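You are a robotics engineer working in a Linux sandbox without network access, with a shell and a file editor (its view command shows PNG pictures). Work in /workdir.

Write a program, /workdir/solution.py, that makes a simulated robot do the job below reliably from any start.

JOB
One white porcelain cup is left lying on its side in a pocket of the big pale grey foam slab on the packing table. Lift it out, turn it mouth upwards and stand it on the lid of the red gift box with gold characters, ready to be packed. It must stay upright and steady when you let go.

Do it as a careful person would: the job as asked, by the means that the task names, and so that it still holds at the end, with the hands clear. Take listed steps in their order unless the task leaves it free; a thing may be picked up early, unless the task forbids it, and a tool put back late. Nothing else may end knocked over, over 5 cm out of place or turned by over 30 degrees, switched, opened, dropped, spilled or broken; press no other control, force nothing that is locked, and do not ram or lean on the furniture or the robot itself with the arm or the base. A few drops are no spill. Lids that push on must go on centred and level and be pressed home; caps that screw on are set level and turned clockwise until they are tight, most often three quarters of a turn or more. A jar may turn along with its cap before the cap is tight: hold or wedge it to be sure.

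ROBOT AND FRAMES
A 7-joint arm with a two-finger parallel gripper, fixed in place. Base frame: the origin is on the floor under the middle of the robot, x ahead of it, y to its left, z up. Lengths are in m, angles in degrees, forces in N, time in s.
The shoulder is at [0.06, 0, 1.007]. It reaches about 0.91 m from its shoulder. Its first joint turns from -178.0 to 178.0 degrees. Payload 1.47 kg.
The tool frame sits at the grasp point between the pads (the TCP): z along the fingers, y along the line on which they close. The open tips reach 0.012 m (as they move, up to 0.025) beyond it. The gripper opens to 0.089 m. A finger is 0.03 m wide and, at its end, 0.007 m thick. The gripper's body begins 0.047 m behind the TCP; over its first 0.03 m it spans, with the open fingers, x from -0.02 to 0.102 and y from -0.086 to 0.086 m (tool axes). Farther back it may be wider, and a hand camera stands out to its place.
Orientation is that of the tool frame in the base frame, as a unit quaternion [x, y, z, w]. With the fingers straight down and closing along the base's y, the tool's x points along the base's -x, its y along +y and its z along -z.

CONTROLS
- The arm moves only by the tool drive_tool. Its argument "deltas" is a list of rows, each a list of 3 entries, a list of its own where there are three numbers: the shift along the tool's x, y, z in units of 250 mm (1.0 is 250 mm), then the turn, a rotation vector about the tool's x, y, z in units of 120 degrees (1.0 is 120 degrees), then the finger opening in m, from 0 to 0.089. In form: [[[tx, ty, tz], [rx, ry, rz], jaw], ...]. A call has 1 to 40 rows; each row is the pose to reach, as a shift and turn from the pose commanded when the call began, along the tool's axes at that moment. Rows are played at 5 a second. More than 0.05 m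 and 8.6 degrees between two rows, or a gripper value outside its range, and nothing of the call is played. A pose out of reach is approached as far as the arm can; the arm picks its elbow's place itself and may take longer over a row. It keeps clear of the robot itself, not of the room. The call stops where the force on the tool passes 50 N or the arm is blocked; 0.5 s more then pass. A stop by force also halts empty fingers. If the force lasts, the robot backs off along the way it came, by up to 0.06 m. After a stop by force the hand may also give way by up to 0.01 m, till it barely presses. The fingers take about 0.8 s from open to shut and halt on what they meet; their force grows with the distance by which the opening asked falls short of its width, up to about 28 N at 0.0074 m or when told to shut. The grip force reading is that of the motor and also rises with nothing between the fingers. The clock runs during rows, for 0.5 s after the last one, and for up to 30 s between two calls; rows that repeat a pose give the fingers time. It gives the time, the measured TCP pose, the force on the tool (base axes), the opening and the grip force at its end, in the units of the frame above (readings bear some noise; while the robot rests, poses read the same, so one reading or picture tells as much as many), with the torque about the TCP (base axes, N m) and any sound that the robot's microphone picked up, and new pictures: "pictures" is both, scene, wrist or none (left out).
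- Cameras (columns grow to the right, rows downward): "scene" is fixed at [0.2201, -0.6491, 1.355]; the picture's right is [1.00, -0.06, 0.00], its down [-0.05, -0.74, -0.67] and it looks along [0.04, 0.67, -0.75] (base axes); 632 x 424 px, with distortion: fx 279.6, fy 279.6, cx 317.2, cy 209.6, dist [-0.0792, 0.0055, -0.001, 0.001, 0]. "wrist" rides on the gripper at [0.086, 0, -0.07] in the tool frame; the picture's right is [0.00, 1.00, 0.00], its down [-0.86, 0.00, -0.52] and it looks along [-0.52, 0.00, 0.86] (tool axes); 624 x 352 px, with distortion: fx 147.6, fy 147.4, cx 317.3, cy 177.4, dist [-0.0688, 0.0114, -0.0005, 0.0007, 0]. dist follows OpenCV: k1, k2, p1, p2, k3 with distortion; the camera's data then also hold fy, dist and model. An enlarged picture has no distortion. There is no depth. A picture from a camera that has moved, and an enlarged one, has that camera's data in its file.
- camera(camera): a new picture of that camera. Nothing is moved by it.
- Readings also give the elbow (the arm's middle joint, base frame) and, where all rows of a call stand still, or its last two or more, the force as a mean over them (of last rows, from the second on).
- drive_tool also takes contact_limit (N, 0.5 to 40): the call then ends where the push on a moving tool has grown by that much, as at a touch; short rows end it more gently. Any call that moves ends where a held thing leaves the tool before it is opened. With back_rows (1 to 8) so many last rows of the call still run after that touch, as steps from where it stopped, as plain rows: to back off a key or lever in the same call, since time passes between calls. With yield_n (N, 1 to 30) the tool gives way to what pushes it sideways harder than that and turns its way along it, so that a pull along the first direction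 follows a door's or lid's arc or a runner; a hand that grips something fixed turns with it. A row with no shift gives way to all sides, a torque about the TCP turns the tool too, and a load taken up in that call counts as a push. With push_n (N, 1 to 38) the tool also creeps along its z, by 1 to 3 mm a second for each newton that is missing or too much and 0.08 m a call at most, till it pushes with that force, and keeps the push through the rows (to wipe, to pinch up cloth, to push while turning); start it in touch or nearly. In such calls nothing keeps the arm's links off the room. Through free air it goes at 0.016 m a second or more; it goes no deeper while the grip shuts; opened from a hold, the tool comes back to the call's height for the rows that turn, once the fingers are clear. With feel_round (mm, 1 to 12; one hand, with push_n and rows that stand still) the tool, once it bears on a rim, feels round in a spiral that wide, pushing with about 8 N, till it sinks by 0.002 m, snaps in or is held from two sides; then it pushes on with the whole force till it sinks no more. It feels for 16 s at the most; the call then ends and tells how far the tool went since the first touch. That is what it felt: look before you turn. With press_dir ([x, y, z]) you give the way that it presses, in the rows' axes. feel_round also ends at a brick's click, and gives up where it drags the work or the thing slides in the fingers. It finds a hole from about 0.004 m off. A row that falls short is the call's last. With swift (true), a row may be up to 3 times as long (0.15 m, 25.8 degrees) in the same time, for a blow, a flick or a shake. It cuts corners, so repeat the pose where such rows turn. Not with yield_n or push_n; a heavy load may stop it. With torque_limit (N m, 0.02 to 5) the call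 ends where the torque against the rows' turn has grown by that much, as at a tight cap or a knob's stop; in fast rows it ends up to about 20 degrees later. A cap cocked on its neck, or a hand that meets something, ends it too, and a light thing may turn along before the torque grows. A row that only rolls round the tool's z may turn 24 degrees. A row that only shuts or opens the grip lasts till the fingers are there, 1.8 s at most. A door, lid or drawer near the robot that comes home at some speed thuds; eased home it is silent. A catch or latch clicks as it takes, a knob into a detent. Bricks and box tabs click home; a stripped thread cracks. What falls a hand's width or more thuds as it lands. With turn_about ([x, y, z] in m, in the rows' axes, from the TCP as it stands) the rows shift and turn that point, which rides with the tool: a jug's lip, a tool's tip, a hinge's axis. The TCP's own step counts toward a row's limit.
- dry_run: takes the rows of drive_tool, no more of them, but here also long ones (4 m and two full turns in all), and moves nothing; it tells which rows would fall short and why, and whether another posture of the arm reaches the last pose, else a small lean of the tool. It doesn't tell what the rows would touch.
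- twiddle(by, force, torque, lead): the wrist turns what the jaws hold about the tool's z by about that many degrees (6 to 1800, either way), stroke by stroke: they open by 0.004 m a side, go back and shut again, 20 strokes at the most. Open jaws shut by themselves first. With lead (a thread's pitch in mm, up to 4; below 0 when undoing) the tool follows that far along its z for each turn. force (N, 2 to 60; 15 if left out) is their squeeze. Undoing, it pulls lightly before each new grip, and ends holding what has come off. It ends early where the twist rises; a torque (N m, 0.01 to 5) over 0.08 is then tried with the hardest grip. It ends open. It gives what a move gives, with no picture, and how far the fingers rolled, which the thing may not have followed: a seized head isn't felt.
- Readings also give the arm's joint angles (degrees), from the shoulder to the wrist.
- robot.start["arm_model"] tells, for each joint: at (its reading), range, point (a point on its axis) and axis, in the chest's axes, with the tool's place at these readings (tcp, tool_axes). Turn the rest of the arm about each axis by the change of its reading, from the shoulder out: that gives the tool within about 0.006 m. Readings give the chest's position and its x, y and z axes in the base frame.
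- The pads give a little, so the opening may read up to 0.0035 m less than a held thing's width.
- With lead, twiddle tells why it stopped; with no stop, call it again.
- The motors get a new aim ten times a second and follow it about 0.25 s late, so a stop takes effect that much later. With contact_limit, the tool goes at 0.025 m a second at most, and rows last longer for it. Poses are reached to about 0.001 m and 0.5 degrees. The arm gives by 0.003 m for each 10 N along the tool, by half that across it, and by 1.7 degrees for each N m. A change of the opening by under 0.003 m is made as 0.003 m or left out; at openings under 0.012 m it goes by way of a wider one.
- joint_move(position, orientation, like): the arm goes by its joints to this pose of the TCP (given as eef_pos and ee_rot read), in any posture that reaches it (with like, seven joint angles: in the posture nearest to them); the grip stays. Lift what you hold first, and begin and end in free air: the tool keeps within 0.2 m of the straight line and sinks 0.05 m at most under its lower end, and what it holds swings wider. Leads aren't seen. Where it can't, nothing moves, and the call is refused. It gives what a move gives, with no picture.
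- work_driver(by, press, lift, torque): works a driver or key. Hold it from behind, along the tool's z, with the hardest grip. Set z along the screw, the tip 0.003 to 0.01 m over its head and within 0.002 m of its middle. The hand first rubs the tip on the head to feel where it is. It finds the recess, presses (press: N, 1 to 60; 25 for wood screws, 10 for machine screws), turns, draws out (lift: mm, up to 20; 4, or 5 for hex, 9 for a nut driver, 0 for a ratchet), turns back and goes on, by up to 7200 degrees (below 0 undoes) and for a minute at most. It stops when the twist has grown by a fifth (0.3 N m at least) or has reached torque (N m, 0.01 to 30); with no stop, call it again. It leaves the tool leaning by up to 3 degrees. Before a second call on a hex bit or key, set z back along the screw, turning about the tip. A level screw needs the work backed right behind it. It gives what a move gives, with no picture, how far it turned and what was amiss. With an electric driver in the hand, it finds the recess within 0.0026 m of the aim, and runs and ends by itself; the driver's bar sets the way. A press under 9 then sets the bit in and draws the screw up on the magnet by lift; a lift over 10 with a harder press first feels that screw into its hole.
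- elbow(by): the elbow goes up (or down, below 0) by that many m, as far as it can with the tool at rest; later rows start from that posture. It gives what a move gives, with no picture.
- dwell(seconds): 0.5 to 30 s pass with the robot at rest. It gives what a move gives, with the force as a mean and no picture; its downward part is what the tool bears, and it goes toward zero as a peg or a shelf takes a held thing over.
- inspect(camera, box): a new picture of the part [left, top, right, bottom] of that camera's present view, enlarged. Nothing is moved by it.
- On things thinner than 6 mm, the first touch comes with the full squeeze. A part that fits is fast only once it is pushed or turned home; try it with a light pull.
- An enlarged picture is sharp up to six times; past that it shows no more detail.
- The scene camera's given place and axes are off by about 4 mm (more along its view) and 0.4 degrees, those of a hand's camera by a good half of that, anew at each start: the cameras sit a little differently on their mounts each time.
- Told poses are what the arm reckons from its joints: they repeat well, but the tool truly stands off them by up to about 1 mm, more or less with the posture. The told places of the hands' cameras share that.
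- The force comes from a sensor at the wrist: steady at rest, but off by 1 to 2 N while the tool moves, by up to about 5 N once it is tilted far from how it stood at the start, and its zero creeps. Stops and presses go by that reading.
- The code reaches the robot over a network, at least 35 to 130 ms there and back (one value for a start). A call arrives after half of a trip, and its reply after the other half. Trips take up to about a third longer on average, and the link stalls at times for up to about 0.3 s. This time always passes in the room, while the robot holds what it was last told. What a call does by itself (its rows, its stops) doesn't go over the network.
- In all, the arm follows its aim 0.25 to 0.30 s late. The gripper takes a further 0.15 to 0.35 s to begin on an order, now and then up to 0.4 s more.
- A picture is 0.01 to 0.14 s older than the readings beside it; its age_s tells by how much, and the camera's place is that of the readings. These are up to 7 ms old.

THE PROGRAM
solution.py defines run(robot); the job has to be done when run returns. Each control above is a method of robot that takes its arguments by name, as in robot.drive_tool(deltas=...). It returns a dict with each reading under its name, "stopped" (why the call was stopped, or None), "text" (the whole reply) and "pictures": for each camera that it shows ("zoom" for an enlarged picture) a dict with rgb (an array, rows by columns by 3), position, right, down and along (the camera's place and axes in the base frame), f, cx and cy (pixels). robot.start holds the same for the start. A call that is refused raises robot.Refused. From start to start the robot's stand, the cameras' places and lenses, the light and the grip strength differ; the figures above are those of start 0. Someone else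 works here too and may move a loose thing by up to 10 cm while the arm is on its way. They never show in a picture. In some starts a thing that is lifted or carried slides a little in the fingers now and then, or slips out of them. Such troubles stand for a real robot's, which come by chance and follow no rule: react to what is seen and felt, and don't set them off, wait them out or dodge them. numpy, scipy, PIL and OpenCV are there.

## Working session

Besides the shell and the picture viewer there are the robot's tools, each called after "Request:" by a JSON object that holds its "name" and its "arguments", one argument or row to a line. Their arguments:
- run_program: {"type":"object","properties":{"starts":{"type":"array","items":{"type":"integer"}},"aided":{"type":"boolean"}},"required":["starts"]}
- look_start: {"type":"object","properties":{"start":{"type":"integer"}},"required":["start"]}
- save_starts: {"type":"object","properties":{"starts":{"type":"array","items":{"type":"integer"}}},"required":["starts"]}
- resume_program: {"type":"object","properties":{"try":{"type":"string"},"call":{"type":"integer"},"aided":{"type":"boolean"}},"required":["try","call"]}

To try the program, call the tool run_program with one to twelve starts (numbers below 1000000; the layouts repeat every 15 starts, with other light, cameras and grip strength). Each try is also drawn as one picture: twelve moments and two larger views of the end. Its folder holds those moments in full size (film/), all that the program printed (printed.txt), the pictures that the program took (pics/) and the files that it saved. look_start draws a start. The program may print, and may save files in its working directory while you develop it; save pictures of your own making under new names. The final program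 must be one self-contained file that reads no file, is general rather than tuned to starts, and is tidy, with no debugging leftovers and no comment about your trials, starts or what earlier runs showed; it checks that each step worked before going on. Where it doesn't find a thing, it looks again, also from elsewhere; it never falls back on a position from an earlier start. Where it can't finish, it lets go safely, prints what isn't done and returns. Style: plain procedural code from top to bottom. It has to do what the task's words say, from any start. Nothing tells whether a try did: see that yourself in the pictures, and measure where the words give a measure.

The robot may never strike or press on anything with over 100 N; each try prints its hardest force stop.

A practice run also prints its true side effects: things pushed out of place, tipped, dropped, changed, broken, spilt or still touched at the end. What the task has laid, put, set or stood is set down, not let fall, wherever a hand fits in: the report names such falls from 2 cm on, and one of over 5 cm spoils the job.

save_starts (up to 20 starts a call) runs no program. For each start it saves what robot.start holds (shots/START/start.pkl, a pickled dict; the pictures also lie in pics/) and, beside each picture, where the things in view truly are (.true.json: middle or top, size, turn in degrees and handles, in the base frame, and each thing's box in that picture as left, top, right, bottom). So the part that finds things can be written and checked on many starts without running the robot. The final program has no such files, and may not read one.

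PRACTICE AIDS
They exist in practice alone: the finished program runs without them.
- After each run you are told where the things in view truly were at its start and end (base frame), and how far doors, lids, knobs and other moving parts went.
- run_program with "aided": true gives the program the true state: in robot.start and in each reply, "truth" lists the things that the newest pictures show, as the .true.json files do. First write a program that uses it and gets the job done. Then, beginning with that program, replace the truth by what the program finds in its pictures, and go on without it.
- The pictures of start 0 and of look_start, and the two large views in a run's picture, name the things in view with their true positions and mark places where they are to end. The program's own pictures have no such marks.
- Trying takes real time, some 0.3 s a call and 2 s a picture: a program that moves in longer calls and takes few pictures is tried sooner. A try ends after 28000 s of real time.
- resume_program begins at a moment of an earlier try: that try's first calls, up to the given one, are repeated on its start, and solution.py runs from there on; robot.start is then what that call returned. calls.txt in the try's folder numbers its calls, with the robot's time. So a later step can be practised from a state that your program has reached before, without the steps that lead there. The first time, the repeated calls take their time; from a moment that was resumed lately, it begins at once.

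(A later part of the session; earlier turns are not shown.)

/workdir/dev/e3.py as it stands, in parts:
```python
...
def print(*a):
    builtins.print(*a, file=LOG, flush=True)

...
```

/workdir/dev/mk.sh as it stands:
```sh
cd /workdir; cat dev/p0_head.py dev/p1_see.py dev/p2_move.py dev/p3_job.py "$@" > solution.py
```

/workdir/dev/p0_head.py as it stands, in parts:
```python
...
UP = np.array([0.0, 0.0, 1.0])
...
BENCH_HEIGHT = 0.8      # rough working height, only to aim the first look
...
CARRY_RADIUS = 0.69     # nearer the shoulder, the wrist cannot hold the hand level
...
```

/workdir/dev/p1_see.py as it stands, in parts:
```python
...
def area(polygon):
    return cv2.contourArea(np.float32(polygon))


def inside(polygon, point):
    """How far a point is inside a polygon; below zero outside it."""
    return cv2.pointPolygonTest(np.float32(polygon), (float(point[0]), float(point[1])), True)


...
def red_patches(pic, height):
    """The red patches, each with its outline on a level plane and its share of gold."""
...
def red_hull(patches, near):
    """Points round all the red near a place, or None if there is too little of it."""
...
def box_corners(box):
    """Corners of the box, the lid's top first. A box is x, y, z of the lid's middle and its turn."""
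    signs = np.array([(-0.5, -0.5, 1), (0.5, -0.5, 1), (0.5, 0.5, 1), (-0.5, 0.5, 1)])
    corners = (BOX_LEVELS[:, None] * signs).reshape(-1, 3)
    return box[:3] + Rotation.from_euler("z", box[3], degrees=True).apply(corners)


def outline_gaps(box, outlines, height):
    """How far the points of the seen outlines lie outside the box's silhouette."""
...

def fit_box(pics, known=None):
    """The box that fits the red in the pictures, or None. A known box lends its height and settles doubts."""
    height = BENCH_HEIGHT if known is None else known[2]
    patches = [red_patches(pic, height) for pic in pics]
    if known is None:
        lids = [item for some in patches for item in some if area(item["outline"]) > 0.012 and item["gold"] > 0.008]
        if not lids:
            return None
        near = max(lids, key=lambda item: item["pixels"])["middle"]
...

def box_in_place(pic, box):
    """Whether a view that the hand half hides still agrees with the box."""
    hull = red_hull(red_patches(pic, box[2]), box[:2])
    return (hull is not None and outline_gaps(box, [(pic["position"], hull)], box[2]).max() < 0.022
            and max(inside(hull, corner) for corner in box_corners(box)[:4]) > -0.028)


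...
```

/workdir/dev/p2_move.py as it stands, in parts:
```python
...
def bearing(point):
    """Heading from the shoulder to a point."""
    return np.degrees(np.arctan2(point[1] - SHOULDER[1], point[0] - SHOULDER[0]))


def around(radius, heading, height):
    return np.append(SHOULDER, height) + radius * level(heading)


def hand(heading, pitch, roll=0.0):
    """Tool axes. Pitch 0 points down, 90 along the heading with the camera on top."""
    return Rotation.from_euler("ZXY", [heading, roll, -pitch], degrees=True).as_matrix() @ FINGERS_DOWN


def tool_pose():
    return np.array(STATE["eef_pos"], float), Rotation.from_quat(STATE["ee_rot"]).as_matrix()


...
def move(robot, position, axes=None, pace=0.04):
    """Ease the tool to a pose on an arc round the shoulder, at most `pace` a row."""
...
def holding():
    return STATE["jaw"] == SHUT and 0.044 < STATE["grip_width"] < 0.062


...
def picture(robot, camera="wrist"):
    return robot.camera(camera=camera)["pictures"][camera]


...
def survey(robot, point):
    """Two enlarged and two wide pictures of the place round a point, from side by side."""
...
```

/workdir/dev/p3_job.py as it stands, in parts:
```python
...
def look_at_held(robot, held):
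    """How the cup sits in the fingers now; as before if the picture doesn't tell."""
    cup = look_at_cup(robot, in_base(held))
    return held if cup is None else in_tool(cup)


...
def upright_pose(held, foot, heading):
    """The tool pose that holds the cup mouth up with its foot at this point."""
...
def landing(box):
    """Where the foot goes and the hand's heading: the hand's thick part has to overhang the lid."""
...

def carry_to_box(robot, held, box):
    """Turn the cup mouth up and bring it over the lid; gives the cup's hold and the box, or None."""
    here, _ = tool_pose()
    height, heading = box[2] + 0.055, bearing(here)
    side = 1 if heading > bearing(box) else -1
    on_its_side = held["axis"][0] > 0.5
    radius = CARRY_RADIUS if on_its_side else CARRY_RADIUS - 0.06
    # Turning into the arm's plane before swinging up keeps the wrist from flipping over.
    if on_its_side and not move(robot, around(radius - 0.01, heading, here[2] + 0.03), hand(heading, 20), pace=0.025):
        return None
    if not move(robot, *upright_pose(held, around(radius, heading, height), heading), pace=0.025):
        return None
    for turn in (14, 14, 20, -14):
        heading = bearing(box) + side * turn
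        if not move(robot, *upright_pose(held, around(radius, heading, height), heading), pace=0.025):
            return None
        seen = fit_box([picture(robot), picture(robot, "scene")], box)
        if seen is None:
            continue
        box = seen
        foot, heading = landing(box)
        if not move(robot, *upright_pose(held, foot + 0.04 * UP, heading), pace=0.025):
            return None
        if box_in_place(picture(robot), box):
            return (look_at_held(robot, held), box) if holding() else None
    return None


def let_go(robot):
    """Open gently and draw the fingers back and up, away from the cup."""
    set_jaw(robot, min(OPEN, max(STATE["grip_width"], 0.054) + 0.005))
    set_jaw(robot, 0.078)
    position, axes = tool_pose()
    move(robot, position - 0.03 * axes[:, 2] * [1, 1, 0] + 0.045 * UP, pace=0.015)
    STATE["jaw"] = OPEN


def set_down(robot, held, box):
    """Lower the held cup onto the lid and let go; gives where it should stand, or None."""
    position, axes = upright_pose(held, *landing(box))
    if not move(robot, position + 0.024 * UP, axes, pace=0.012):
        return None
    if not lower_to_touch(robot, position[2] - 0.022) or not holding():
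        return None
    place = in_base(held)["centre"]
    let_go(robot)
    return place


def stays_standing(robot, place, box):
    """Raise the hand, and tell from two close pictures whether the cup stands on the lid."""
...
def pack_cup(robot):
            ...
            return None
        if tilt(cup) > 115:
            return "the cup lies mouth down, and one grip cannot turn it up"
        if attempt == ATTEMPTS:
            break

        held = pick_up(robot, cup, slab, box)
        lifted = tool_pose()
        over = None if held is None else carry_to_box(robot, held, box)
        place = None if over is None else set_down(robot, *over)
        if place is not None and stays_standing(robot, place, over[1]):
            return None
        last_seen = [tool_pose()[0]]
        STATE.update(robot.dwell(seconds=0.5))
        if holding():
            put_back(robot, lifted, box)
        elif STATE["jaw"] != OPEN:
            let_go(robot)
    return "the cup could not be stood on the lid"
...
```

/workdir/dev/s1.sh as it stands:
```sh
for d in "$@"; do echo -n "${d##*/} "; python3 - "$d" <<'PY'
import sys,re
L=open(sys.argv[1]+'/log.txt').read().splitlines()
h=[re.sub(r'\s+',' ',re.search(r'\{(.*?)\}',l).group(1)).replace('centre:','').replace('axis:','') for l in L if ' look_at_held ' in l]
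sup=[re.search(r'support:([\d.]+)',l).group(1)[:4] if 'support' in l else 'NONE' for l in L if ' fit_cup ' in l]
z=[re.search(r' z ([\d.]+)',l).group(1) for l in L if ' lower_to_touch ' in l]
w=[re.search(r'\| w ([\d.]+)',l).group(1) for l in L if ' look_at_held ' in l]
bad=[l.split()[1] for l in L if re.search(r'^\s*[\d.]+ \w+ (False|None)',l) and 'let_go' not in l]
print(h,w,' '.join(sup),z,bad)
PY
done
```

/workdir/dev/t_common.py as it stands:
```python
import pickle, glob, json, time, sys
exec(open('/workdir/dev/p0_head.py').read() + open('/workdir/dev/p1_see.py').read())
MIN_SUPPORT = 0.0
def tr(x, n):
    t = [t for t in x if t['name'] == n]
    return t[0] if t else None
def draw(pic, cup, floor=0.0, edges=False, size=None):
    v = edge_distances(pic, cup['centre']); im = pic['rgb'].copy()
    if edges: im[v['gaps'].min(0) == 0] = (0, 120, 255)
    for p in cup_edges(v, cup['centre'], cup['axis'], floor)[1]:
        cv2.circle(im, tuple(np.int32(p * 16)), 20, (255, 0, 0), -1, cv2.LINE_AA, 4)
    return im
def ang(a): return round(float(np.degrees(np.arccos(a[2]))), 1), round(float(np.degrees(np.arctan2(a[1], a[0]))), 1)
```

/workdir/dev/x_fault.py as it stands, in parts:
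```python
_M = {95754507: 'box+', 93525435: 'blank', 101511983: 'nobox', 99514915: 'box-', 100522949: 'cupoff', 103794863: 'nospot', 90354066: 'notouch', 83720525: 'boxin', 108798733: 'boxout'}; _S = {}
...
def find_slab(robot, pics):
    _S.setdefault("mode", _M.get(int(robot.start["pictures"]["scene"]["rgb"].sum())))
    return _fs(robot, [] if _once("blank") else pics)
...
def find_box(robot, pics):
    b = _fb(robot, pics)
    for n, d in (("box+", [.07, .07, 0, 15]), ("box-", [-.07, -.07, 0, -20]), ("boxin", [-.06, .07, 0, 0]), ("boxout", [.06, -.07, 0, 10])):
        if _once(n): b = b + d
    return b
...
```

Request:
{"name": "run_program", "arguments": {
  "starts": [0,1,2,4,5,6],
  "aided": true
}}

```text
start 0: the program ran to its end; ended at 79 s after 42 calls; force stops 0; side effects: none; picture: runs/016_start0/film.png
truly, at the start (base frame, m): porcelain cup middle [0.721, -0.259, 0.803], turned 115.0 degrees; small gift box lid middle [0.41, -0.622, 0.837], turned -135.0 degrees; foam insert middle [0.655, -0.309, 0.778], turned -45.0 degrees
truly, at the end (base frame, m): porcelain cup middle [0.409, -0.623, 0.867], turned -29.0 degrees; small gift box lid middle [0.41, -0.622, 0.837], turned -135.0 degrees; small gift box middle [0.41, -0.622, 0.798], turned -135.0 degrees; tasting bowl middle [0.495, -0.764, 0.773], turned -135.0 degrees; pressed tea button middle [0.583, -0.661, 0.761], turned -135.0 degrees; tea dish middle [0.594, -0.65, 0.759], turned -135.0 degrees; pressed tea button middle [0.605, -0.64, 0.761], turned -135.0 degrees; dial middle [0.071, -0.849, 0.798], turned to 0.0 degrees (shut 0.0, open 355.0); tea cup middle [0.566, -0.919, 0.767], turned -135.0 degrees
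truly, parts that move: tea scale tare button slides from 0 (shut) to 2 (open) mm: -0 at the start, -0 to -0 on the way, -0 at the end; dial turns from 0 (shut) to 355 (open) degrees: 0 at the start, 0 to 0 on the way, 0 at the end
Done: the cup stands mouth up on the lid.

start 1: the program ran to its end; ended at 78 s after 43 calls; force stops 0; side effects: none; picture: runs/016_start1/film.png
truly, at the start (base frame, m): porcelain cup middle [0.685, -0.224, 0.803], turned 115.0 degrees; small gift box lid middle [0.375, -0.587, 0.837], turned -135.0 degrees; foam insert middle [0.62, -0.273, 0.778], turned -45.0 degrees
truly, at the end (base frame, m): porcelain cup middle [0.378, -0.592, 0.867], turned -31.0 degrees; small gift box lid middle [0.375, -0.587, 0.837], turned -135.0 degrees; small gift box middle [0.375, -0.587, 0.798], turned -135.0 degrees; tasting bowl middle [0.46, -0.728, 0.773], turned -135.0 degrees; pressed tea button middle [0.548, -0.626, 0.761], turned -135.0 degrees; tea dish middle [0.559, -0.615, 0.759], turned -135.0 degrees; pressed tea button middle [0.569, -0.604, 0.761], turned -135.0 degrees; tea cup middle [0.531, -0.884, 0.767], turned -135.0 degrees; dial middle [0.036, -0.813, 0.798], turned to 0.0 degrees (shut 0.0, open 355.0); foam insert middle [0.62, -0.273, 0.778], turned -45.0 degrees
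truly, parts that move: tea scale tare button slides from 0 (shut) to 2 (open) mm: -0 at the start, -0 to -0 on the way, -0 at the end; dial turns from 0 (shut) to 355 (open) degrees: 0 at the start, 0 to 0 on the way, 0 at the end
Done: the cup stands mouth up on the lid.

start 2: the program ran to its end; ended at 188 s after 96 calls; force stops 0; side effects: none; picture: runs/016_start2/film.png
truly, at the start (base frame, m): porcelain cup middle [0.65, -0.259, 0.803], turned 115.0 degrees; small gift box lid middle [0.34, -0.622, 0.837], turned -135.0 degrees
truly, at the end (base frame, m): porcelain cup middle [0.341, -0.618, 0.867], turned -29.0 degrees; small gift box lid middle [0.34, -0.622, 0.837], turned -135.0 degrees; tasting bowl middle [0.424, -0.764, 0.773], turned -135.0 degrees; pressed tea button middle [0.513, -0.661, 0.761], turned -135.0 degrees; tea dish middle [0.523, -0.65, 0.759], turned -135.0 degrees; pressed tea button middle [0.534, -0.64, 0.761], turned -135.0 degrees; tea cup middle [0.495, -0.919, 0.767], turned -135.0 degrees; worn gift box lid middle [0.666, -0.81, 0.82], turned -133.0 degrees; foam insert middle [0.584, -0.309, 0.778], turned -45.0 degrees
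truly, parts that move: tea scale tare button slides from 0 (shut) to 2 (open) mm: -0 at the start, -0 to -0 on the way, -0 at the end; dial turns from 0 (shut) to 355 (open) degrees: 0 at the start, 0 to 0 on the way, 0 at the end; turntable key slides from 0 (shut) to 2 (open) mm: -0 at the start, -0 to -0 on the way, -0 at the end
Done: the cup stands mouth up on the lid.

start 4: the program ran to its end; ended at 74 s after 42 calls; force stops 0; side effects: none; picture: runs/016_start4/film.png
truly, at the start (base frame, m): porcelain cup middle [0.685, -0.224, 0.803], turned 115.0 degrees; small gift box lid middle [0.375, -0.587, 0.837], turned -135.0 degrees; foam insert middle [0.62, -0.273, 0.778], turned -45.0 degrees
truly, at the end (base frame, m): porcelain cup middle [0.369, -0.594, 0.867], turned -28.0 degrees; small gift box lid middle [0.375, -0.587, 0.837], turned -135.0 degrees; small gift box middle [0.375, -0.587, 0.798], turned -135.0 degrees; tasting bowl middle [0.46, -0.728, 0.773], turned -135.0 degrees; pressed tea button middle [0.548, -0.626, 0.761], turned -135.0 degrees; tea dish middle [0.559, -0.615, 0.759], turned -135.0 degrees; pressed tea button middle [0.569, -0.604, 0.761], turned -135.0 degrees; dial middle [0.036, -0.813, 0.798], turned to 0.0 degrees (shut 0.0, open 355.0); tea cup middle [0.531, -0.884, 0.767], turned -135.0 degrees
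truly, parts that move: tea scale tare button slides from 0 (shut) to 2 (open) mm: -0 at the start, -0 to -0 on the way, -0 at the end; dial turns from 0 (shut) to 355 (open) degrees: 0 at the start, 0 to 0 on the way, 0 at the end
Done: the cup stands mouth up on the lid.

start 5: the program ran to its end; ended at 79 s after 44 calls; force stops 0; side effects: none; picture: runs/016_start5/film.png
truly, at the start (base frame, m): porcelain cup middle [0.65, -0.259, 0.803], turned 115.0 degrees; small gift box lid middle [0.34, -0.622, 0.837], turned -135.0 degrees; small gift box middle [0.34, -0.622, 0.798], turned -135.0 degrees
truly, at the end (base frame, m): porcelain cup middle [0.343, -0.619, 0.867], turned -30.0 degrees; small gift box lid middle [0.34, -0.622, 0.837], turned -135.0 degrees; tasting bowl middle [0.424, -0.764, 0.773], turned -135.0 degrees; pressed tea button middle [0.513, -0.661, 0.761], turned -135.0 degrees; tea dish middle [0.523, -0.65, 0.759], turned -135.0 degrees; pressed tea button middle [0.534, -0.64, 0.761], turned -135.0 degrees; foam insert middle [0.585, -0.309, 0.778], turned -45.0 degrees; tea cup middle [0.495, -0.919, 0.767], turned -135.0 degrees; dial middle [0.0, -0.849, 0.798], turned to 0.0 degrees (shut 0.0, open 355.0); worn gift box lid middle [0.666, -0.81, 0.82], turned -133.0 degrees
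truly, parts that move: tea scale tare button slides from 0 (shut) to 2 (open) mm: -0 at the start, -0 to -0 on the way, -0 at the end; dial turns from 0 (shut) to 355 (open) degrees: 0 at the start, 0 to 0 on the way, 0 at the end
Done: the cup stands mouth up on the lid.

start 6: the program ran to its end; ended at 77 s after 43 calls; force stops 0; side effects: none; picture: runs/016_start6/film.png
truly, at the start (base frame, m): porcelain cup middle [0.721, -0.259, 0.803], turned 115.0 degrees; small gift box lid middle [0.41, -0.622, 0.837], turned -135.0 degrees
truly, at the end (base frame, m): porcelain cup middle [0.408, -0.628, 0.867], turned -29.0 degrees; small gift box lid middle [0.41, -0.622, 0.837], turned -135.0 degrees; tasting bowl middle [0.495, -0.764, 0.773], turned -135.0 degrees; pressed tea button middle [0.583, -0.661, 0.761], turned -135.0 degrees; tea dish middle [0.594, -0.65, 0.759], turned -135.0 degrees; pressed tea button middle [0.605, -0.64, 0.761], turned -135.0 degrees; dial middle [0.071, -0.849, 0.798], turned to 0.0 degrees (shut 0.0, open 355.0); tea cup middle [0.566, -0.919, 0.767], turned -135.0 degrees
truly, parts that move: tea scale tare button slides from 0 (shut) to 2 (open) mm: -0 at the start, -0 to -0 on the way, -0 at the end; dial turns from 0 (shut) to 355 (open) degrees: 0 at the start, 0 to 0 on the way, 0 at the end
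Done: the cup stands mouth up on the lid.
```

```bash
cd /workdir && sh dev/s1.sh runs/016_*; grep JOINTS runs/016_*/log.txt; cut -c1-230 runs/016_start2/log.txt
```

```text
016_start0 ['[-0.012 0.002 0.02 ] [ 0.994 -0.005 -0.113]', '[-0.01 0. 0.02] [ 0.991 0.031 -0.131]'] ['0.054', '0.054'] 0.90 0.96 0.87 0.76 0.86 ['0.822', '0.8819'] []
016_start1 ['[-0.015 0.001 0.026] [ 0.996 -0.015 -0.093]', '[-0.014 0.001 0.027] [ 0.994 -0. -0.108]'] ['0.054', '0.054'] 0.89 0.97 0.84 0.74 0.89 ['0.8226', '0.8815'] []
016_start2 ['[-0.015 0.001 0.022] [ 0.997 -0.008 -0.083]', '[-0.009 0.001 0.017] [ 0.655 -0.01 -0.756]', '[-0.006 0.001 0.008] [ 0.454 -0.009 -0.891]'] ['0.054', '0.0536', '0.0536'] 0.88 0.94 0.87 0.86 0.92 0.88 0.88 0.92 ['0.8219', '0.8488', '0.8347', '0.8775'] ['box_in_place', 'fit_box', 'fit_box', 'fit_box', 'carry_to_box', 'put_back', 'lower_to_touch']
016_start4 ['[-0.016 -0.001 0.023] [ 0.995 -0.011 -0.098]', '[-0.017 -0.002 0.025] [ 0.993 0.005 -0.122]'] ['0.0539', '0.0539'] 0.93 0.95 0.88 0.69 0.91 ['0.8234', '0.8864'] []
016_start5 ['[-0.015 -0. 0.026] [ 0.994 -0.01 -0.108]', '[0.001 0.001 0.019] [ 0.939 -0.024 -0.342]'] ['0.0541', '0.0536'] 0.92 0.96 0.85 0.85 0.92 ['0.8232', '0.872'] []
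016_start6 ['[-0.015 -0.002 0.026] [ 0.995 -0.016 -0.097]', '[-0.016 -0.003 0.027] [ 0.994 0.005 -0.107]'] ['0.0541', '0.0541'] 0.86 0.95 0.86 0.70 0.89 ['0.8228', '0.8866'] []
runs/016_start0/log.txt:JOINTS [-71  49  -1 108 -30 -63  12] [ 0.14 -0.24  1.16]
runs/016_start1/log.txt:JOINTS [-71  46  -3 117 -29 -72  10] [ 0.14 -0.24  1.17]
runs/016_start2/log.txt:JOINTS [-84  24  20 108  36  13 -57] [ 0.09 -0.16  1.25]
runs/016_start4/log.txt:JOINTS [-68  47 -10 115 -33 -73  17] [ 0.15 -0.24  1.17]
runs/016_start5/log.txt:JOINTS [-76  46  -4 113 -38 -69  16] [ 0.11 -0.24  1.17]
runs/016_start6/log.txt:JOINTS [-62  51 -13 105 -29 -67  22] [ 0.17 -0.24  1.15]
  2.4 travel True | w 0.0889 z 1.0775 Fz 0.2 cpu 0.0  ([0.65, -0.259, 0.803], 84)
  5.2 measure_slab {middle:[ 0.582 -0.309  0.807] tint:[ 0.037 -0.027]} | w 0.0889 z 1.0789 Fz 0.1 cpu 0.3  ([0.65, -0.259, 0.803], 84)
  5.2 fit_box [ 0.343 -0.621  0.85  46.463] | w 0.0889 z 1.0789 Fz 0.1 cpu 0.6  ([0.65, -0.259, 0.803], 84)
  5.2 cream_spots ([ 0.878 -0.242  0.778],[ 0.65  -0.256  0.808]) | w 0.0889 z 1.0789 Fz 0.1 cpu 0.1  ([0.65, -0.259, 0.803], 84)
 13.2 fit_cup {centre:[ 0.646 -0.26   0.804] axis:[0.706 0.704 0.081] support:0.888} | w 0.0889 z 0.9076 Fz 0.1 cpu 7.0  ([0.65, -0.259, 0.803], 84)
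 24.4 fit_cup {centre:[ 0.649 -0.26   0.805] axis:[0.698 0.71  0.095] support:0.940} | w 0.0889 z 0.8598 Fz 0.1 cpu 0.3  ([0.65, -0.259, 0.803], 84)
 36.0 lower_to_touch True | w 0.0698 z 0.8219 Fz 1.6 cpu 0.0  ([0.65, -0.259, 0.802], 84)
 39.9 fit_cup {centre:[ 0.648 -0.261  0.84 ] axis:[0.699 0.711 0.081] support:0.871} | w 0.054 z 0.8612 Fz -0.7 cpu 0.5  ([0.649, -0.259, 0.838], 85)
 39.9 look_at_held {centre:[-0.015  0.001  0.022] axis:[ 0.997 -0.008 -0.083]} | w 0.054 z 0.8612 Fz -0.7 cpu 0.5  ([0.649, -0.259, 0.838], 85)
 39.9 pick_up {centre:[-0.015  0.001  0.022] axis:[ 0.997 -0.008 -0.083]} | w 0.054 z 0.8612 Fz -0.7 cpu 0.8  ([0.649, -0.259, 0.838], 85)
 57.0 fit_box [ 0.351 -0.63   0.85  45.756] | w 0.054 z 0.9384 Fz 0.8 cpu 0.3  ([0.49, -0.542, 0.926], 2)
 60.9 box_in_place False | w 0.054 z 0.9213 Fz 0.3 cpu 0.0  ([0.351, -0.629, 0.911], 2)
 64.3 fit_box None | w 0.054 z 0.9385 Fz 0.6 cpu 0.3  ([0.492, -0.535, 0.928], 2)
 66.8 fit_box None | w 0.054 z 0.9374 Fz 0.3 cpu 0.3  ([0.546, -0.488, 0.927], 2)
 73.3 fit_box None | w 0.054 z 0.9385 Fz 0.8 cpu 0.5  ([0.19, -0.675, 0.928], 2)
 73.3 carry_to_box None | w 0.054 z 0.9385 Fz 0.8 cpu 1.6  ([0.19, -0.675, 0.928], 2)
104.4 lower_to_touch True | w 0.054 z 0.8488 Fz 0.4 cpu 0.0  ([0.652, -0.257, 0.83], 84)
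109.8 let_go None | w 0.0781 z 0.8939 Fz -0.3 cpu 0.0  ([0.647, -0.263, 0.817], 37)
109.8 put_back None | w 0.0781 z 0.8939 Fz -0.3 cpu 0.1  ([0.647, -0.263, 0.817], 37)
117.9 travel True | w 0.0889 z 1.0777 Fz 0.1 cpu 0.0  ([0.647, -0.263, 0.817], 37)
120.7 measure_slab {middle:[ 0.581 -0.309  0.807] tint:[ 0.038 -0.027]} | w 0.0889 z 1.0778 Fz 0.1 cpu 0.2  ([0.647, -0.263, 0.817], 37)
120.7 fit_box [ 0.343 -0.621  0.85  46.271] | w 0.0889 z 1.0778 Fz 0.1 cpu 0.3  ([0.647, -0.263, 0.817], 37)
120.7 cream_spots ([ 0.652 -0.255  0.809],[ 0.868 -0.235  0.787]) | w 0.0889 z 1.0778 Fz 0.1 cpu 0.0  ([0.647, -0.263, 0.817], 37)
128.2 fit_cup {centre:[ 0.644 -0.263  0.818] axis:[0.428 0.424 0.798] support:0.864} | w 0.0889 z 0.9079 Fz 0.4 cpu 5.8  ([0.647, -0.263, 0.817], 37)
137.0 fit_cup {centre:[ 0.646 -0.264  0.817] axis:[0.423 0.456 0.783] support:0.925} | w 0.0889 z 0.8806 Fz 0.1 cpu 0.5  ([0.647, -0.263, 0.817], 37)
144.7 lower_to_touch False | w 0.0698 z 0.8347 Fz 0.0 cpu 0.0  ([0.647, -0.263, 0.817], 37)
148.5 fit_cup {centre:[ 0.645 -0.265  0.838] axis:[0.465 0.469 0.751] support:0.883} | w 0.0536 z 0.8551 Fz -0.2 cpu 0.6  ([0.646, -0.263, 0.837], 38)
148.5 look_at_held {centre:[-0.009  0.001  0.017] axis:[ 0.655 -0.01  -0.756]} | w 0.0536 z 0.8551 Fz -0.2 cpu 0.6  ([0.646, -0.263, 0.837], 38)
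148.5 pick_up {centre:[-0.009  0.001  0.017] axis:[ 0.655 -0.01  -0.756]} | w 0.0536 z 0.8551 Fz -0.2 cpu 1.2  ([0.646, -0.263, 0.837], 38)
163.1 fit_box [ 0.338 -0.618  0.851 45.755] | w 0.0536 z 0.9408 Fz 0.5 cpu 0.3  ([0.491, -0.541, 0.923], 4)
166.9 box_in_place True | w 0.0536 z 0.9263 Fz 0.3 cpu 0.0  ([0.339, -0.618, 0.917], 9)
166.9 fit_cup {centre:[ 0.335 -0.616  0.916] axis:[-0.171  0.17   0.97 ] support:0.881} | w 0.0536 z 0.9263 Fz 0.3 cpu 0.6  ([0.339, -0.618, 0.917], 9)
166.9 look_at_held {centre:[-0.006  0.001  0.008] axis:[ 0.454 -0.009 -0.891]} | w 0.0536 z 0.9263 Fz 0.3 cpu 0.6  ([0.339, -0.618, 0.917], 9)
166.9 carry_to_box ({centre:[-0.006  0.001  0.008] axis:[ 0.454 -0.009 -0.891]},[ 0.338 -0.618  0.851 45.755]) | w 0.0536 z 0.9263 Fz 0.3 cpu 1.0  ([0.339, -0.618, 0.917], 9)
JOINTS [-84  24  20 108  36  13 -57] [ 0.09 -0.16  1.25]
180.7 lower_to_touch True | w 0.0536 z 0.8775 Fz 1.2 cpu 0.0  ([0.342, -0.62, 0.868], 5)
185.9 let_go None | w 0.0778 z 0.9218 Fz 0.6 cpu 0.0  ([0.341, -0.618, 0.867], 0)
185.9 set_down [ 0.339 -0.618  0.867] | w 0.0778 z 0.9218 Fz 0.6 cpu 0.0  ([0.341, -0.618, 0.867], 0)
188.1 fit_cup {centre:[ 0.338 -0.617  0.869] axis:[-0.005  0.009  1.   ] support:0.923} | w 0.0886 z 0.9922 Fz 0.4 cpu 1.2  ([0.341, -0.618, 0.867], 0)
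188.1 stays_standing True | w 0.0886 z 0.9922 Fz 0.4 cpu 1.2  ([0.341, -0.618, 0.867], 0)
```

```bash
cd /workdir && ls runs/016_start2/pics | grep png | tr '\n' ' '; python3 - <<'E'
import pickle, numpy as np, cv2
D=pickle.load(open('runs/016_start2/data.pkl','rb'))
ims=[]
for n,a,k,r in D:
    if n=='fit_box' and len(a)>1: ims.append(a[0][0]['rgb']); print(n,r)
    if n=='box_in_place': ims.append(a[0]['rgb']); print(n,r)
ims=ims[:6]
cv2.imwrite('dev/v.png',np.vstack([np.hstack(ims[i:i+2]) for i in (0,2,4)])[...,::-1])
E
```

```text
000_scene.png 000_wrist.png 002_zoom.png 003_wrist.png 006_zoom.png 007_wrist.png 008_scene.png 010_zoom.png 013_zoom.png 015_zoom.png 018_zoom.png 029_zoom.png 036_wrist.png 037_scene.png 039_wrist.png 042_wrist.png 043_scene.png 045_wrist.png 046_scene.png 049_wrist.png 050_scene.png 072_zoom.png 073_wrist.png 075_zoom.png 076_wrist.png 077_scene.png 079_zoom.png 081_zoom.png 084_zoom.png 087_zoom.png 095_zoom.png 100_wrist.png 102_scene.png 104_wrist.png 105_zoom.png 115_zoom.png 118_zoom.png fit_box [ 0.3514879  -0.62979495  0.84956647 45.75644068]
box_in_place False
fit_box None
fit_box None
fit_box None
fit_box [ 0.33847815 -0.61811388  0.85085465 45.75456009]
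box_in_place True
```

View /workdir/dev/v.png

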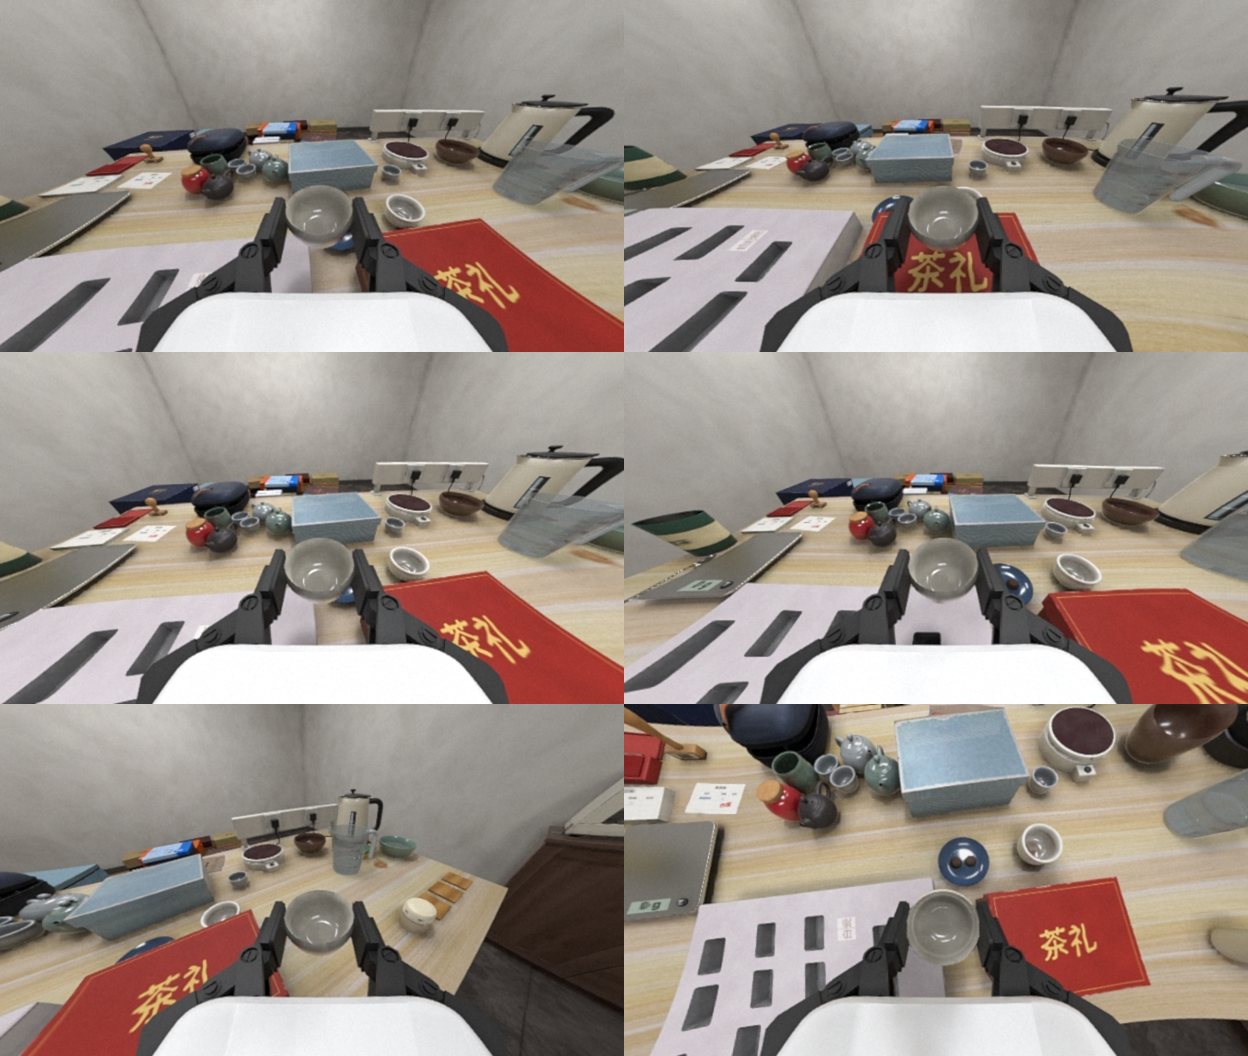

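```bash
cd /workdir && cat dev/t10.py; python3 - <<'E'
import pickle, numpy as np, cv2, sys
sys.path.insert(0,'.')
exec(open('dev/p0_head.py').read()+open('dev/p1_see.py').read())
D=pickle.load(open('runs/016_start2/data.pkl','rb'))
true=np.array([0.34,-0.622,0.85,45])
for n,a,k,r in D:
    if n=='fit_box' and len(a)>1 or n=='box_in_place':
        pics=a[0] if n=='fit_box' else [a[0]]
        print(n,r)
        for pic in pics:
            P=red_patches(pic,a[1][2])
            print('   ',[(np.round(p['middle'],2).tolist(),int(p['pixels']),round(float(np.linalg.norm(p['middle']-a[1][:2])),3), round(area(p['outline']),4)) for p in P])
            h=red_hull(P,a[1][:2])
            if h is not None:
                g=outline_gaps(true,[(pic['position'],h)],a[1][2]); print('      gaps true: max %.3f  in6 %.2f  >15 %.2f'%(g.max(),np.mean(abs(g)<.006),np.mean(g>.015)))
E
```

```text
import sys; sys.path.insert(0,'dev')
from t_common import *
L=np.array([(0.41,-0.622,.85),(0.375,-0.587,.85),(0.34,-0.622,.85)])
for fn in sorted(sum([glob.glob(g+'/data.pkl') for g in sys.argv[1:]],[])):
    d=[x for x in pickle.load(open(fn,'rb')) if x[0]=='fit_box']
    if len(d)<2 or d[0][3] is None: continue
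    lid=L[np.argmin(np.linalg.norm(L-d[0][3][:3],axis=1))]
    show = lambda b: 'none' if b is None else '%s %.0f' % (np.round((b[:3] - lid) * 1000).astype(int), (b[3] + 45) % 180 - 90)
    x=d[1]
    if len(x[1])<2: continue
    pics=x[1][0]; 
    both=pics if len(pics)>1 else pics+[d[0][1][0][-1]]
    k=x[1][1]
    print(fn[5:-9],show(k),'| wrist',show(fit_box(pics[:1],k)),'| both',show(fit_box(both,k)),'| moved',show(fit_box(both,k+[.06,-.05,0,25])),show(fit_box(both,k+[-.07,-.05,0,0])), show(fit_box(pics[:1],k+[.05,.05,0,0])))
fit_box [ 0.3514879  -0.62979495  0.84956647 45.75644068]
    [([0.34, -0.65], 13887, 0.028, 0.0144), ([0.79, -0.5], 280, 0.46, 0.0019), ([1.03, -0.38], 313, 0.729, 0.0037)]
      gaps true: max -0.002  in6 0.42  >15 0.00
    [([0.34, -0.58], 4984, 0.039, 0.0109)]
      gaps true: max 0.003  in6 0.23  >15 0.00
box_in_place False
    [([0.34, -0.62], 431, 0.021, 0.0003), ([0.32, -0.65], 462, 0.036, 0.0005), ([0.37, -0.6], 635, 0.035, 0.0006), ([0.31, -0.71], 293, 0.092, 0.0005), ([0.74, -0.52], 125, 0.402, 0.0013), ([0.95, -0.43], 107, 0.631, 0.0019)]
      gaps true: max -0.008  in6 0.00  >15 0.00
fit_box None
    [([0.33, -0.65], 14341, 0.025, 0.0144), ([0.78, -0.5], 285, 0.449, 0.002), ([1.03, -0.38], 291, 0.725, 0.0037)]
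      gaps true: max -0.002  in6 0.42  >15 0.00
    [([0.34, -0.58], 5004, 0.053, 0.0109)]
      gaps true: max 0.002  in6 0.27  >15 0.00
fit_box None
    [([0.36, -0.62], 13300, 0.009, 0.0128), ([0.79, -0.49], 251, 0.462, 0.0019), ([1.05, -0.37], 189, 0.742, 0.003)]
      gaps true: max -0.002  in6 0.32  >15 0.00
    [([0.34, -0.58], 4998, 0.054, 0.0109)]
      gaps true: max 0.002  in6 0.27  >15 0.00
fit_box None
    [([0.34, -0.62], 198, 0.021, 0.0002), ([0.37, -0.63], 10680, 0.019, 0.0117)]
      gaps true: max -0.005  in6 0.11  >15 0.00
    [([0.34, -0.58], 4990, 0.051, 0.0109)]
      gaps true: max 0.002  in6 0.25  >15 0.00
fit_box [ 0.33847815 -0.61811388  0.85085465 45.75456009]
    [([0.34, -0.63], 12040, 0.011, 0.023), ([0.81, -0.52], 542, 0.479, 0.0018), ([1.07, -0.43], 1637, 0.747, 0.0037)]
      gaps true: max 0.001  in6 0.66  >15 0.00
    [([0.34, -0.58], 5068, 0.044, 0.0111)]
      gaps true: max 0.003  in6 0.27  >15 0.00
box_in_place True
    [([0.27, -0.6], 203, 0.07, 0.0002), ([0.32, -0.55], 324, 0.073, 0.0004), ([0.35, -0.63], 6687, 0.013, 0.0104), ([0.77, -0.54], 612, 0.441, 0.0018)]
      gaps true: max 0.001  in6 0.58  >15 0.00
```

```bash
cd /workdir && cat dev/t_common.py; ls runs/*/data.pkl | wc -l; cat > dev/t11.py <<'E'
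import sys; sys.path.insert(0,'dev')
from t_common import *
L=np.array([(0.41,-0.622,.85),(0.375,-0.587,.85),(0.34,-0.622,.85)])
rows=[]
for fn in sorted(glob.glob('runs/*/data.pkl')):
    try: D=pickle.load(open(fn,'rb'))
    except Exception as e: continue
    first=None
    for n,a,k,r in D:
        if n=='fit_box' and len(a)==1 and not k and r is not None: first=r
        if n=='box_in_place' and first is not None:
            rows.append((fn,a[0],first))
pickle.dump(rows,open('dev/inplace.pkl','wb'))
print(len(rows))
for fn,pic,box in rows:
    lid=L[np.argmin(np.linalg.norm(L-box[:3],axis=1))]
    hull=red_hull(red_patches(pic,box[2]),box[:2])
    if hull is None: print(fn,'none'); continue
    print(fn[5:-9],np.round((box[:3]-lid)*1000).astype(int),'out %.0f'%(1000*outline_gaps(box,[(pic['position'],hull)],box[2]).max()),np.round(sorted([1000*inside(hull,c) for c in box_corners(box)[:4]])[::-1][:2]), 'area %.3f'%area(hull))
E
python3 dev/t11.py
```

```text
import pickle, glob, json, time, sys
exec(open('/workdir/dev/p0_head.py').read() + open('/workdir/dev/p1_see.py').read())
MIN_SUPPORT = 0.0
def tr(x, n):
    t = [t for t in x if t['name'] == n]
    return t[0] if t else None
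def draw(pic, cup, floor=0.0, edges=False, size=None):
    v = edge_distances(pic, cup['centre']); im = pic['rgb'].copy()
    if edges: im[v['gaps'].min(0) == 0] = (0, 120, 255)
    for p in cup_edges(v, cup['centre'], cup['axis'], floor)[1]:
        cv2.circle(im, tuple(np.int32(p * 16)), 20, (255, 0, 0), -1, cv2.LINE_AA, 4)
    return im
def ang(a): return round(float(np.degrees(np.arccos(a[2]))), 1), round(float(np.degrees(np.arctan2(a[1], a[0]))), 1)
66
67
006_start16 [ 7  3 -4] out -3 [-10. -13.] area 0.018
006_start18 [ -4 -12  -7] out 14 [ -4. -43.] area 0.014
007_start20 [ 1  1 -1] out -6 [-16. -18.] area 0.018
007_start20 [ 1  1 -1] out -0 [ -8. -17.] area 0.022
007_start20 [ 1  1 -1] out -6 [-14. -19.] area 0.019
007_start21 [ 1 -3  1] out -0 [-7. -9.] area 0.018
007_start22 [-1 -4  2] out -5 [-17. -18.] area 0.018
007_start23 [ -4  -5 -11] out 12 [ -1. -11.] area 0.021
007_start23 [ -4  -5 -12] out 13 [  1. -16.] area 0.029
007_start24 [ 2  4 -4] out 4 [  1. -14.] area 0.018
007_start24 [ 2  5 -4] out 4 [ -6. -15.] area 0.018
007_start25 [ 4 -4 -6] out 1 [ -0. -10.] area 0.018
007_start26 [-2 -5 -7] out 4 [-1. -6.] area 0.020
007_start28 [  6  -1 -11] out 4 [1. 1.] area 0.020
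007_start29 [ -4  -5 -10] out 13 [ 6. -7.] area 0.020
007_start29 [ -4  -5 -10] out 13 [ 7. -9.] area 0.021
007_start30 [-2 -8 -8] out 14 [ 5. -4.] area 0.021
007_start30 [-1 -7 -8] out 12 [ 6. -4.] area 0.021
007_start30 [-2 -8 -8] out 14 [ 6. -5.] area 0.021
007_start31 [  1  -1 -13] out 7 [ 2. -2.] area 0.020
009_start23 [ -4  -5 -11] out 6 [  0. -15.] area 0.019
009_start27 [-4  1 -7] out 6 [ -1. -61.] area 0.012
009_start32 [ -4  -9 -10] out 16 [  1. -52.] area 0.014
009_start33 [1 3 0] out -0 [-7. -8.] area 0.020
009_start34 [ 0  0 -4] out 2 [-3. -7.] area 0.022
009_start34 [ 0  0 -4] out -1 [ -5. -10.] area 0.017
009_start35 [-5 -5 -1] out 7 [ -6. -21.] area 0.022
009_start35 [-5 -5 -1] out -1 [ -8. -18.] area 0.019
009_start36 [ 1 -1 -5] out 4 [ 0. -9.] area 0.018
009_start37 [ -4   3 -14] out 13 [-1. -5.] area 0.019
009_start38 [-2 -2 -7] out 4 [ 0. -3.] area 0.020
009_start39 [ 1  1 -1] out -1 [-8. -9.] area 0.018
009_start40 [-2 -3 -3] out 0 [-10. -18.] area 0.018
009_start41 [8 2 0] out 1 [-13. -18.] area 0.017
010_start2 [2 1 0] out -5 [-14. -21.] area 0.013
010_start8 [-1 -4 -7] out 3 [-6. -9.] area 0.025
010_start9 [ 2 -5 -6] out 3 [ -1. -11.] area 0.027
011_start1 [ 2 -3 -6] out 6 [ 1. -2.] area 0.030
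011_start10 [ 5 -2 -7] out 4 [ 1. -1.] area 0.030
011_start11 [ 6 -3  0] out 3 [-5. -5.] area 0.028
011_start4 [-2 -7 -7] out 13 [  1. -10.] area 0.029
011_start6 [ 5 -4 -9] out 4 [-3. -6.] area 0.028
011_start7 [-1 -2  0] out 3 [-0. -3.] area 0.030
012_start0 [ 1 -6  2] out 5 [-4. -4.] area 0.028
012_start12 [ 0 -2 -2] out 2 [-7. -7.] area 0.024
012_start13 [-5  0 -4] out 6 [ 2. -2.] area 0.029
012_start14 [-2  1 -9] out 6 [  3. -12.] area 0.027
012_start15 [ 2 -2 -4] out 5 [-3. -6.] area 0.025
012_start18 [ -3 -13  -5] out 15 [-1. -6.] area 0.028
012_start3 [-1 -1 -3] out 7 [ 2. -2.] area 0.031
013_start0 [ 1 -6  1] out 2 [-10. -18.] area 0.019
013_start1 [ 1 -2 -7] out 3 [-4. -8.] area 0.018
013_start2 [3 0 0] out -5 [-18. -22.] area 0.014
013_start3 [-1 -1 -3] out -3 [-11. -15.] area 0.018
013_start4 [-2 -7 -7] out 13 [ 3. -9.] area 0.021
013_start5 [-1  0 -5] out 3 [-0. -3.] area 0.020
013_start6 [ 5 -4 -9] out 7 [ 4. -6.] area 0.018
013_start6 [ 5 -4 -9] out 7 [ 1. -7.] area 0.018
013_start7 [ 0 -2  1] out -0 [-15. -16.] area 0.017
013_start8 [-1 -4 -7] out 2 [-1. -4.] area 0.020
016_start0 [ 1 -6  1] out 2 [ -9. -18.] area 0.020
016_start1 [ 2 -2 -6] out 2 [-0. -4.] area 0.018
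016_start2 [3 1 0] out -4 [-19. -76.] area 0.008
016_start2 [3 1 0] out 2 [-10. -17.] area 0.026
016_start4 [-2 -7 -7] out 13 [  1. -10.] area 0.021
016_start5 [ 1  2 -4] out 1 [ -3. -12.] area 0.019
016_start6 [ 4 -4 -9] out 8 [ 5. -1.] area 0.019
```

```bash
cd /workdir && cp dev/p1_see.py dev/p1_see.bak && cp dev/p3_job.py dev/p3_job.bak && python3 - <<'E'
p='dev/p3_job.py'; s=open(p).read()
a=s.index('def carry_to_box'); b=s.index('def let_go')
s=s[:a]+'''def bring_over(robot, held, box):
    """Turn the cup mouth up and bring it over the lid; tells if it is there."""
    heading = bearing(tool_pose()[0])
    on_its_side = held["axis"][0] > 0.5
    radius = CARRY_RADIUS if on_its_side else CARRY_RADIUS - 0.06
    foot, final_heading = landing(box)
    poses = [upright_pose(held, around(radius, heading, box[2] + 0.055), heading),
             upright_pose(held, foot + 0.04 * UP, final_heading)]
    if on_its_side:
        # Turning into the arm's plane before swinging up keeps the wrist from flipping over.
        poses.insert(0, (around(radius - 0.02, heading, box[2] + 0.08), hand(heading, 22)))
    return all(move(robot, *pose, pace=0.025) and holding() for pose in poses)


def carry_to_box(robot, held, box):
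    """Bring the cup over the lid, following the box if it was moved; gives the box, or None."""
    confirmed = False
    for _ in range(3):
        if not bring_over(robot, held, box):
            return None
        if confirmed or box_in_place(picture(robot), box):
            return box
        before, box = box, find_box(robot, survey(robot, box[:3])[1])
        if box is None:
            return None
        confirmed = np.linalg.norm(box[:2] - before[:2]) < 0.015
    return None


'''+s[b:]
s=s.replace('''    position, axes = upright_pose(held, *landing(box))
    if not move(robot, position + 0.024''','''    held = look_at_held(robot, held)
    position, axes = upright_pose(held, *landing(box))
    if not move(robot, position + 0.024''')
s=s.replace('''        over = None if held is None else carry_to_box(robot, held, box)
        place = None if over is None else set_down(robot, *over)
        if place is not None and stays_standing(robot, place, over[1]):''','''        below = None if held is None else carry_to_box(robot, held, box)
        place = None if below is None else set_down(robot, held, below)
        if place is not None and stays_standing(robot, place, below):''')
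open(p,'w').write(s)

p='dev/p1_see.py'; s=open(p).read()
a=s.index('def fit_box'); b=s.index('def box_in_place')
s=s[:a]+'''def fit_box(pics):
    """The box that fits the red round the largest lid with gold on it, or None."""
    patches = [red_patches(pic, BENCH_HEIGHT) for pic in pics]
    lids = [item for some in patches for item in some if area(item["outline"]) > 0.012 and item["gold"] > 0.008]
    if not lids:
        return None
    near = max(lids, key=lambda item: item["pixels"])["middle"]
    hulls = [red_hull(some, near) for some in patches]
    outlines = [(pic["position"], hull) for pic, hull in zip(pics, hulls) if hull is not None]
    if len(outlines) < 2:
        return None

    def misfit(box):
        # Red outside the box counts in full; an outline inside it may be that of something in front.
        gaps = outline_gaps(box, outlines, BENCH_HEIGHT) / 0.003
        gaps = np.where(gaps < 0, 0.7 * np.arctan(gaps), np.arcsinh(gaps))
        return np.append(gaps, (box[2] - BENCH_HEIGHT) / 0.1)

    middle = np.vstack([points for _, points in outlines]).mean(axis=0)
    fits = [least_squares(misfit, [*middle, BENCH_HEIGHT, turn], x_scale=[0.01, 0.01, 0.01, 5], max_nfev=40)
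            for turn in range(0, 180, 30)]
    box = min(fits, key=lambda fit: fit.cost).x
    gaps = outline_gaps(box, outlines, BENCH_HEIGHT)
    return box if np.mean(np.abs(gaps) < 0.006) > 0.4 and np.mean(gaps > 0.015) < 0.1 else None


'''+s[b:]
open(p,'w').write(s)
E
cat > dev/t12.py <<'E'
import sys; sys.path.insert(0,'dev')
from t_common import *
L=np.array([(0.41,-0.622,.85),(0.375,-0.587,.85),(0.34,-0.622,.85)])
out=[]
for fn in sorted(glob.glob(sys.argv[1]+'/data.pkl')):
    D=pickle.load(open(fn,'rb'))
    for n,a,k,r in D:
        if n=='fit_box' and len(a)==1 and not k:
            pics=a[0]; box=fit_box(pics)
            if box is None: print(fn,'NONE',len(pics)); continue
            lid=L[np.argmin(np.linalg.norm(L-box[:3],axis=1))]
            hs=[(p['position'],red_hull(red_patches(p,.8),box[:2])) for p in pics]; hs=[h for h in hs if h[1] is not None]
            g=outline_gaps(box,hs,.8)
            out.append([*((box[:3]-lid)*1000),(box[3]+45)%180-90,np.mean(abs(g)<.006),np.mean(g>.015),len(pics)])
out=np.array(out); np.set_printoptions(precision=2,suppress=True); print(len(out)); print(out.min(0)); print(out.mean(0)); print(out.max(0))
if len(out)<30: print(out)
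E
python3 dev/t12.py 'runs/*'
```

```text
109
[ -4.91 -12.95 -14.18  -1.2    0.49   0.     3.  ]
[ 0.25 -2.87 -4.55  0.65  0.66  0.    3.  ]
[7.61 4.65 1.52 2.04 0.82 0.   3.  ]
```

```bash
cd /workdir && sed -i 's/np.mean(np.abs(gaps) < 0.006) > 0.4 and/np.mean(np.abs(gaps) < 0.006) > 0.35 and/' dev/p1_see.py && python3 - <<'E'
p='dev/x_fault.py'; s=open(p).read()
s=s.replace('''_S.setdefault("mode", _M.get(int(robot.start["pictures"]["scene"]["rgb"].sum())))''','''_k = int(robot.start["pictures"]["scene"]["rgb"].sum())
    _S.setdefault("mode", _M[min(_M, key=lambda k: abs(k - _k))])''')
open(p,'w').write(s)
import cv2,glob
for i in range(9):
    f=glob.glob(f'runs/013_start{i}/pics/000_scene.png')
    print(i, int(cv2.imread(f[0]).sum()))
E
sh dev/mk.sh dev/p9_log.py dev/x_fault.py
```

```text
0 95754507
1 93525435
2 101505793
3 99514915
4 100523220
5 103794741
6 90354066
7 83730954
8 108798225
```

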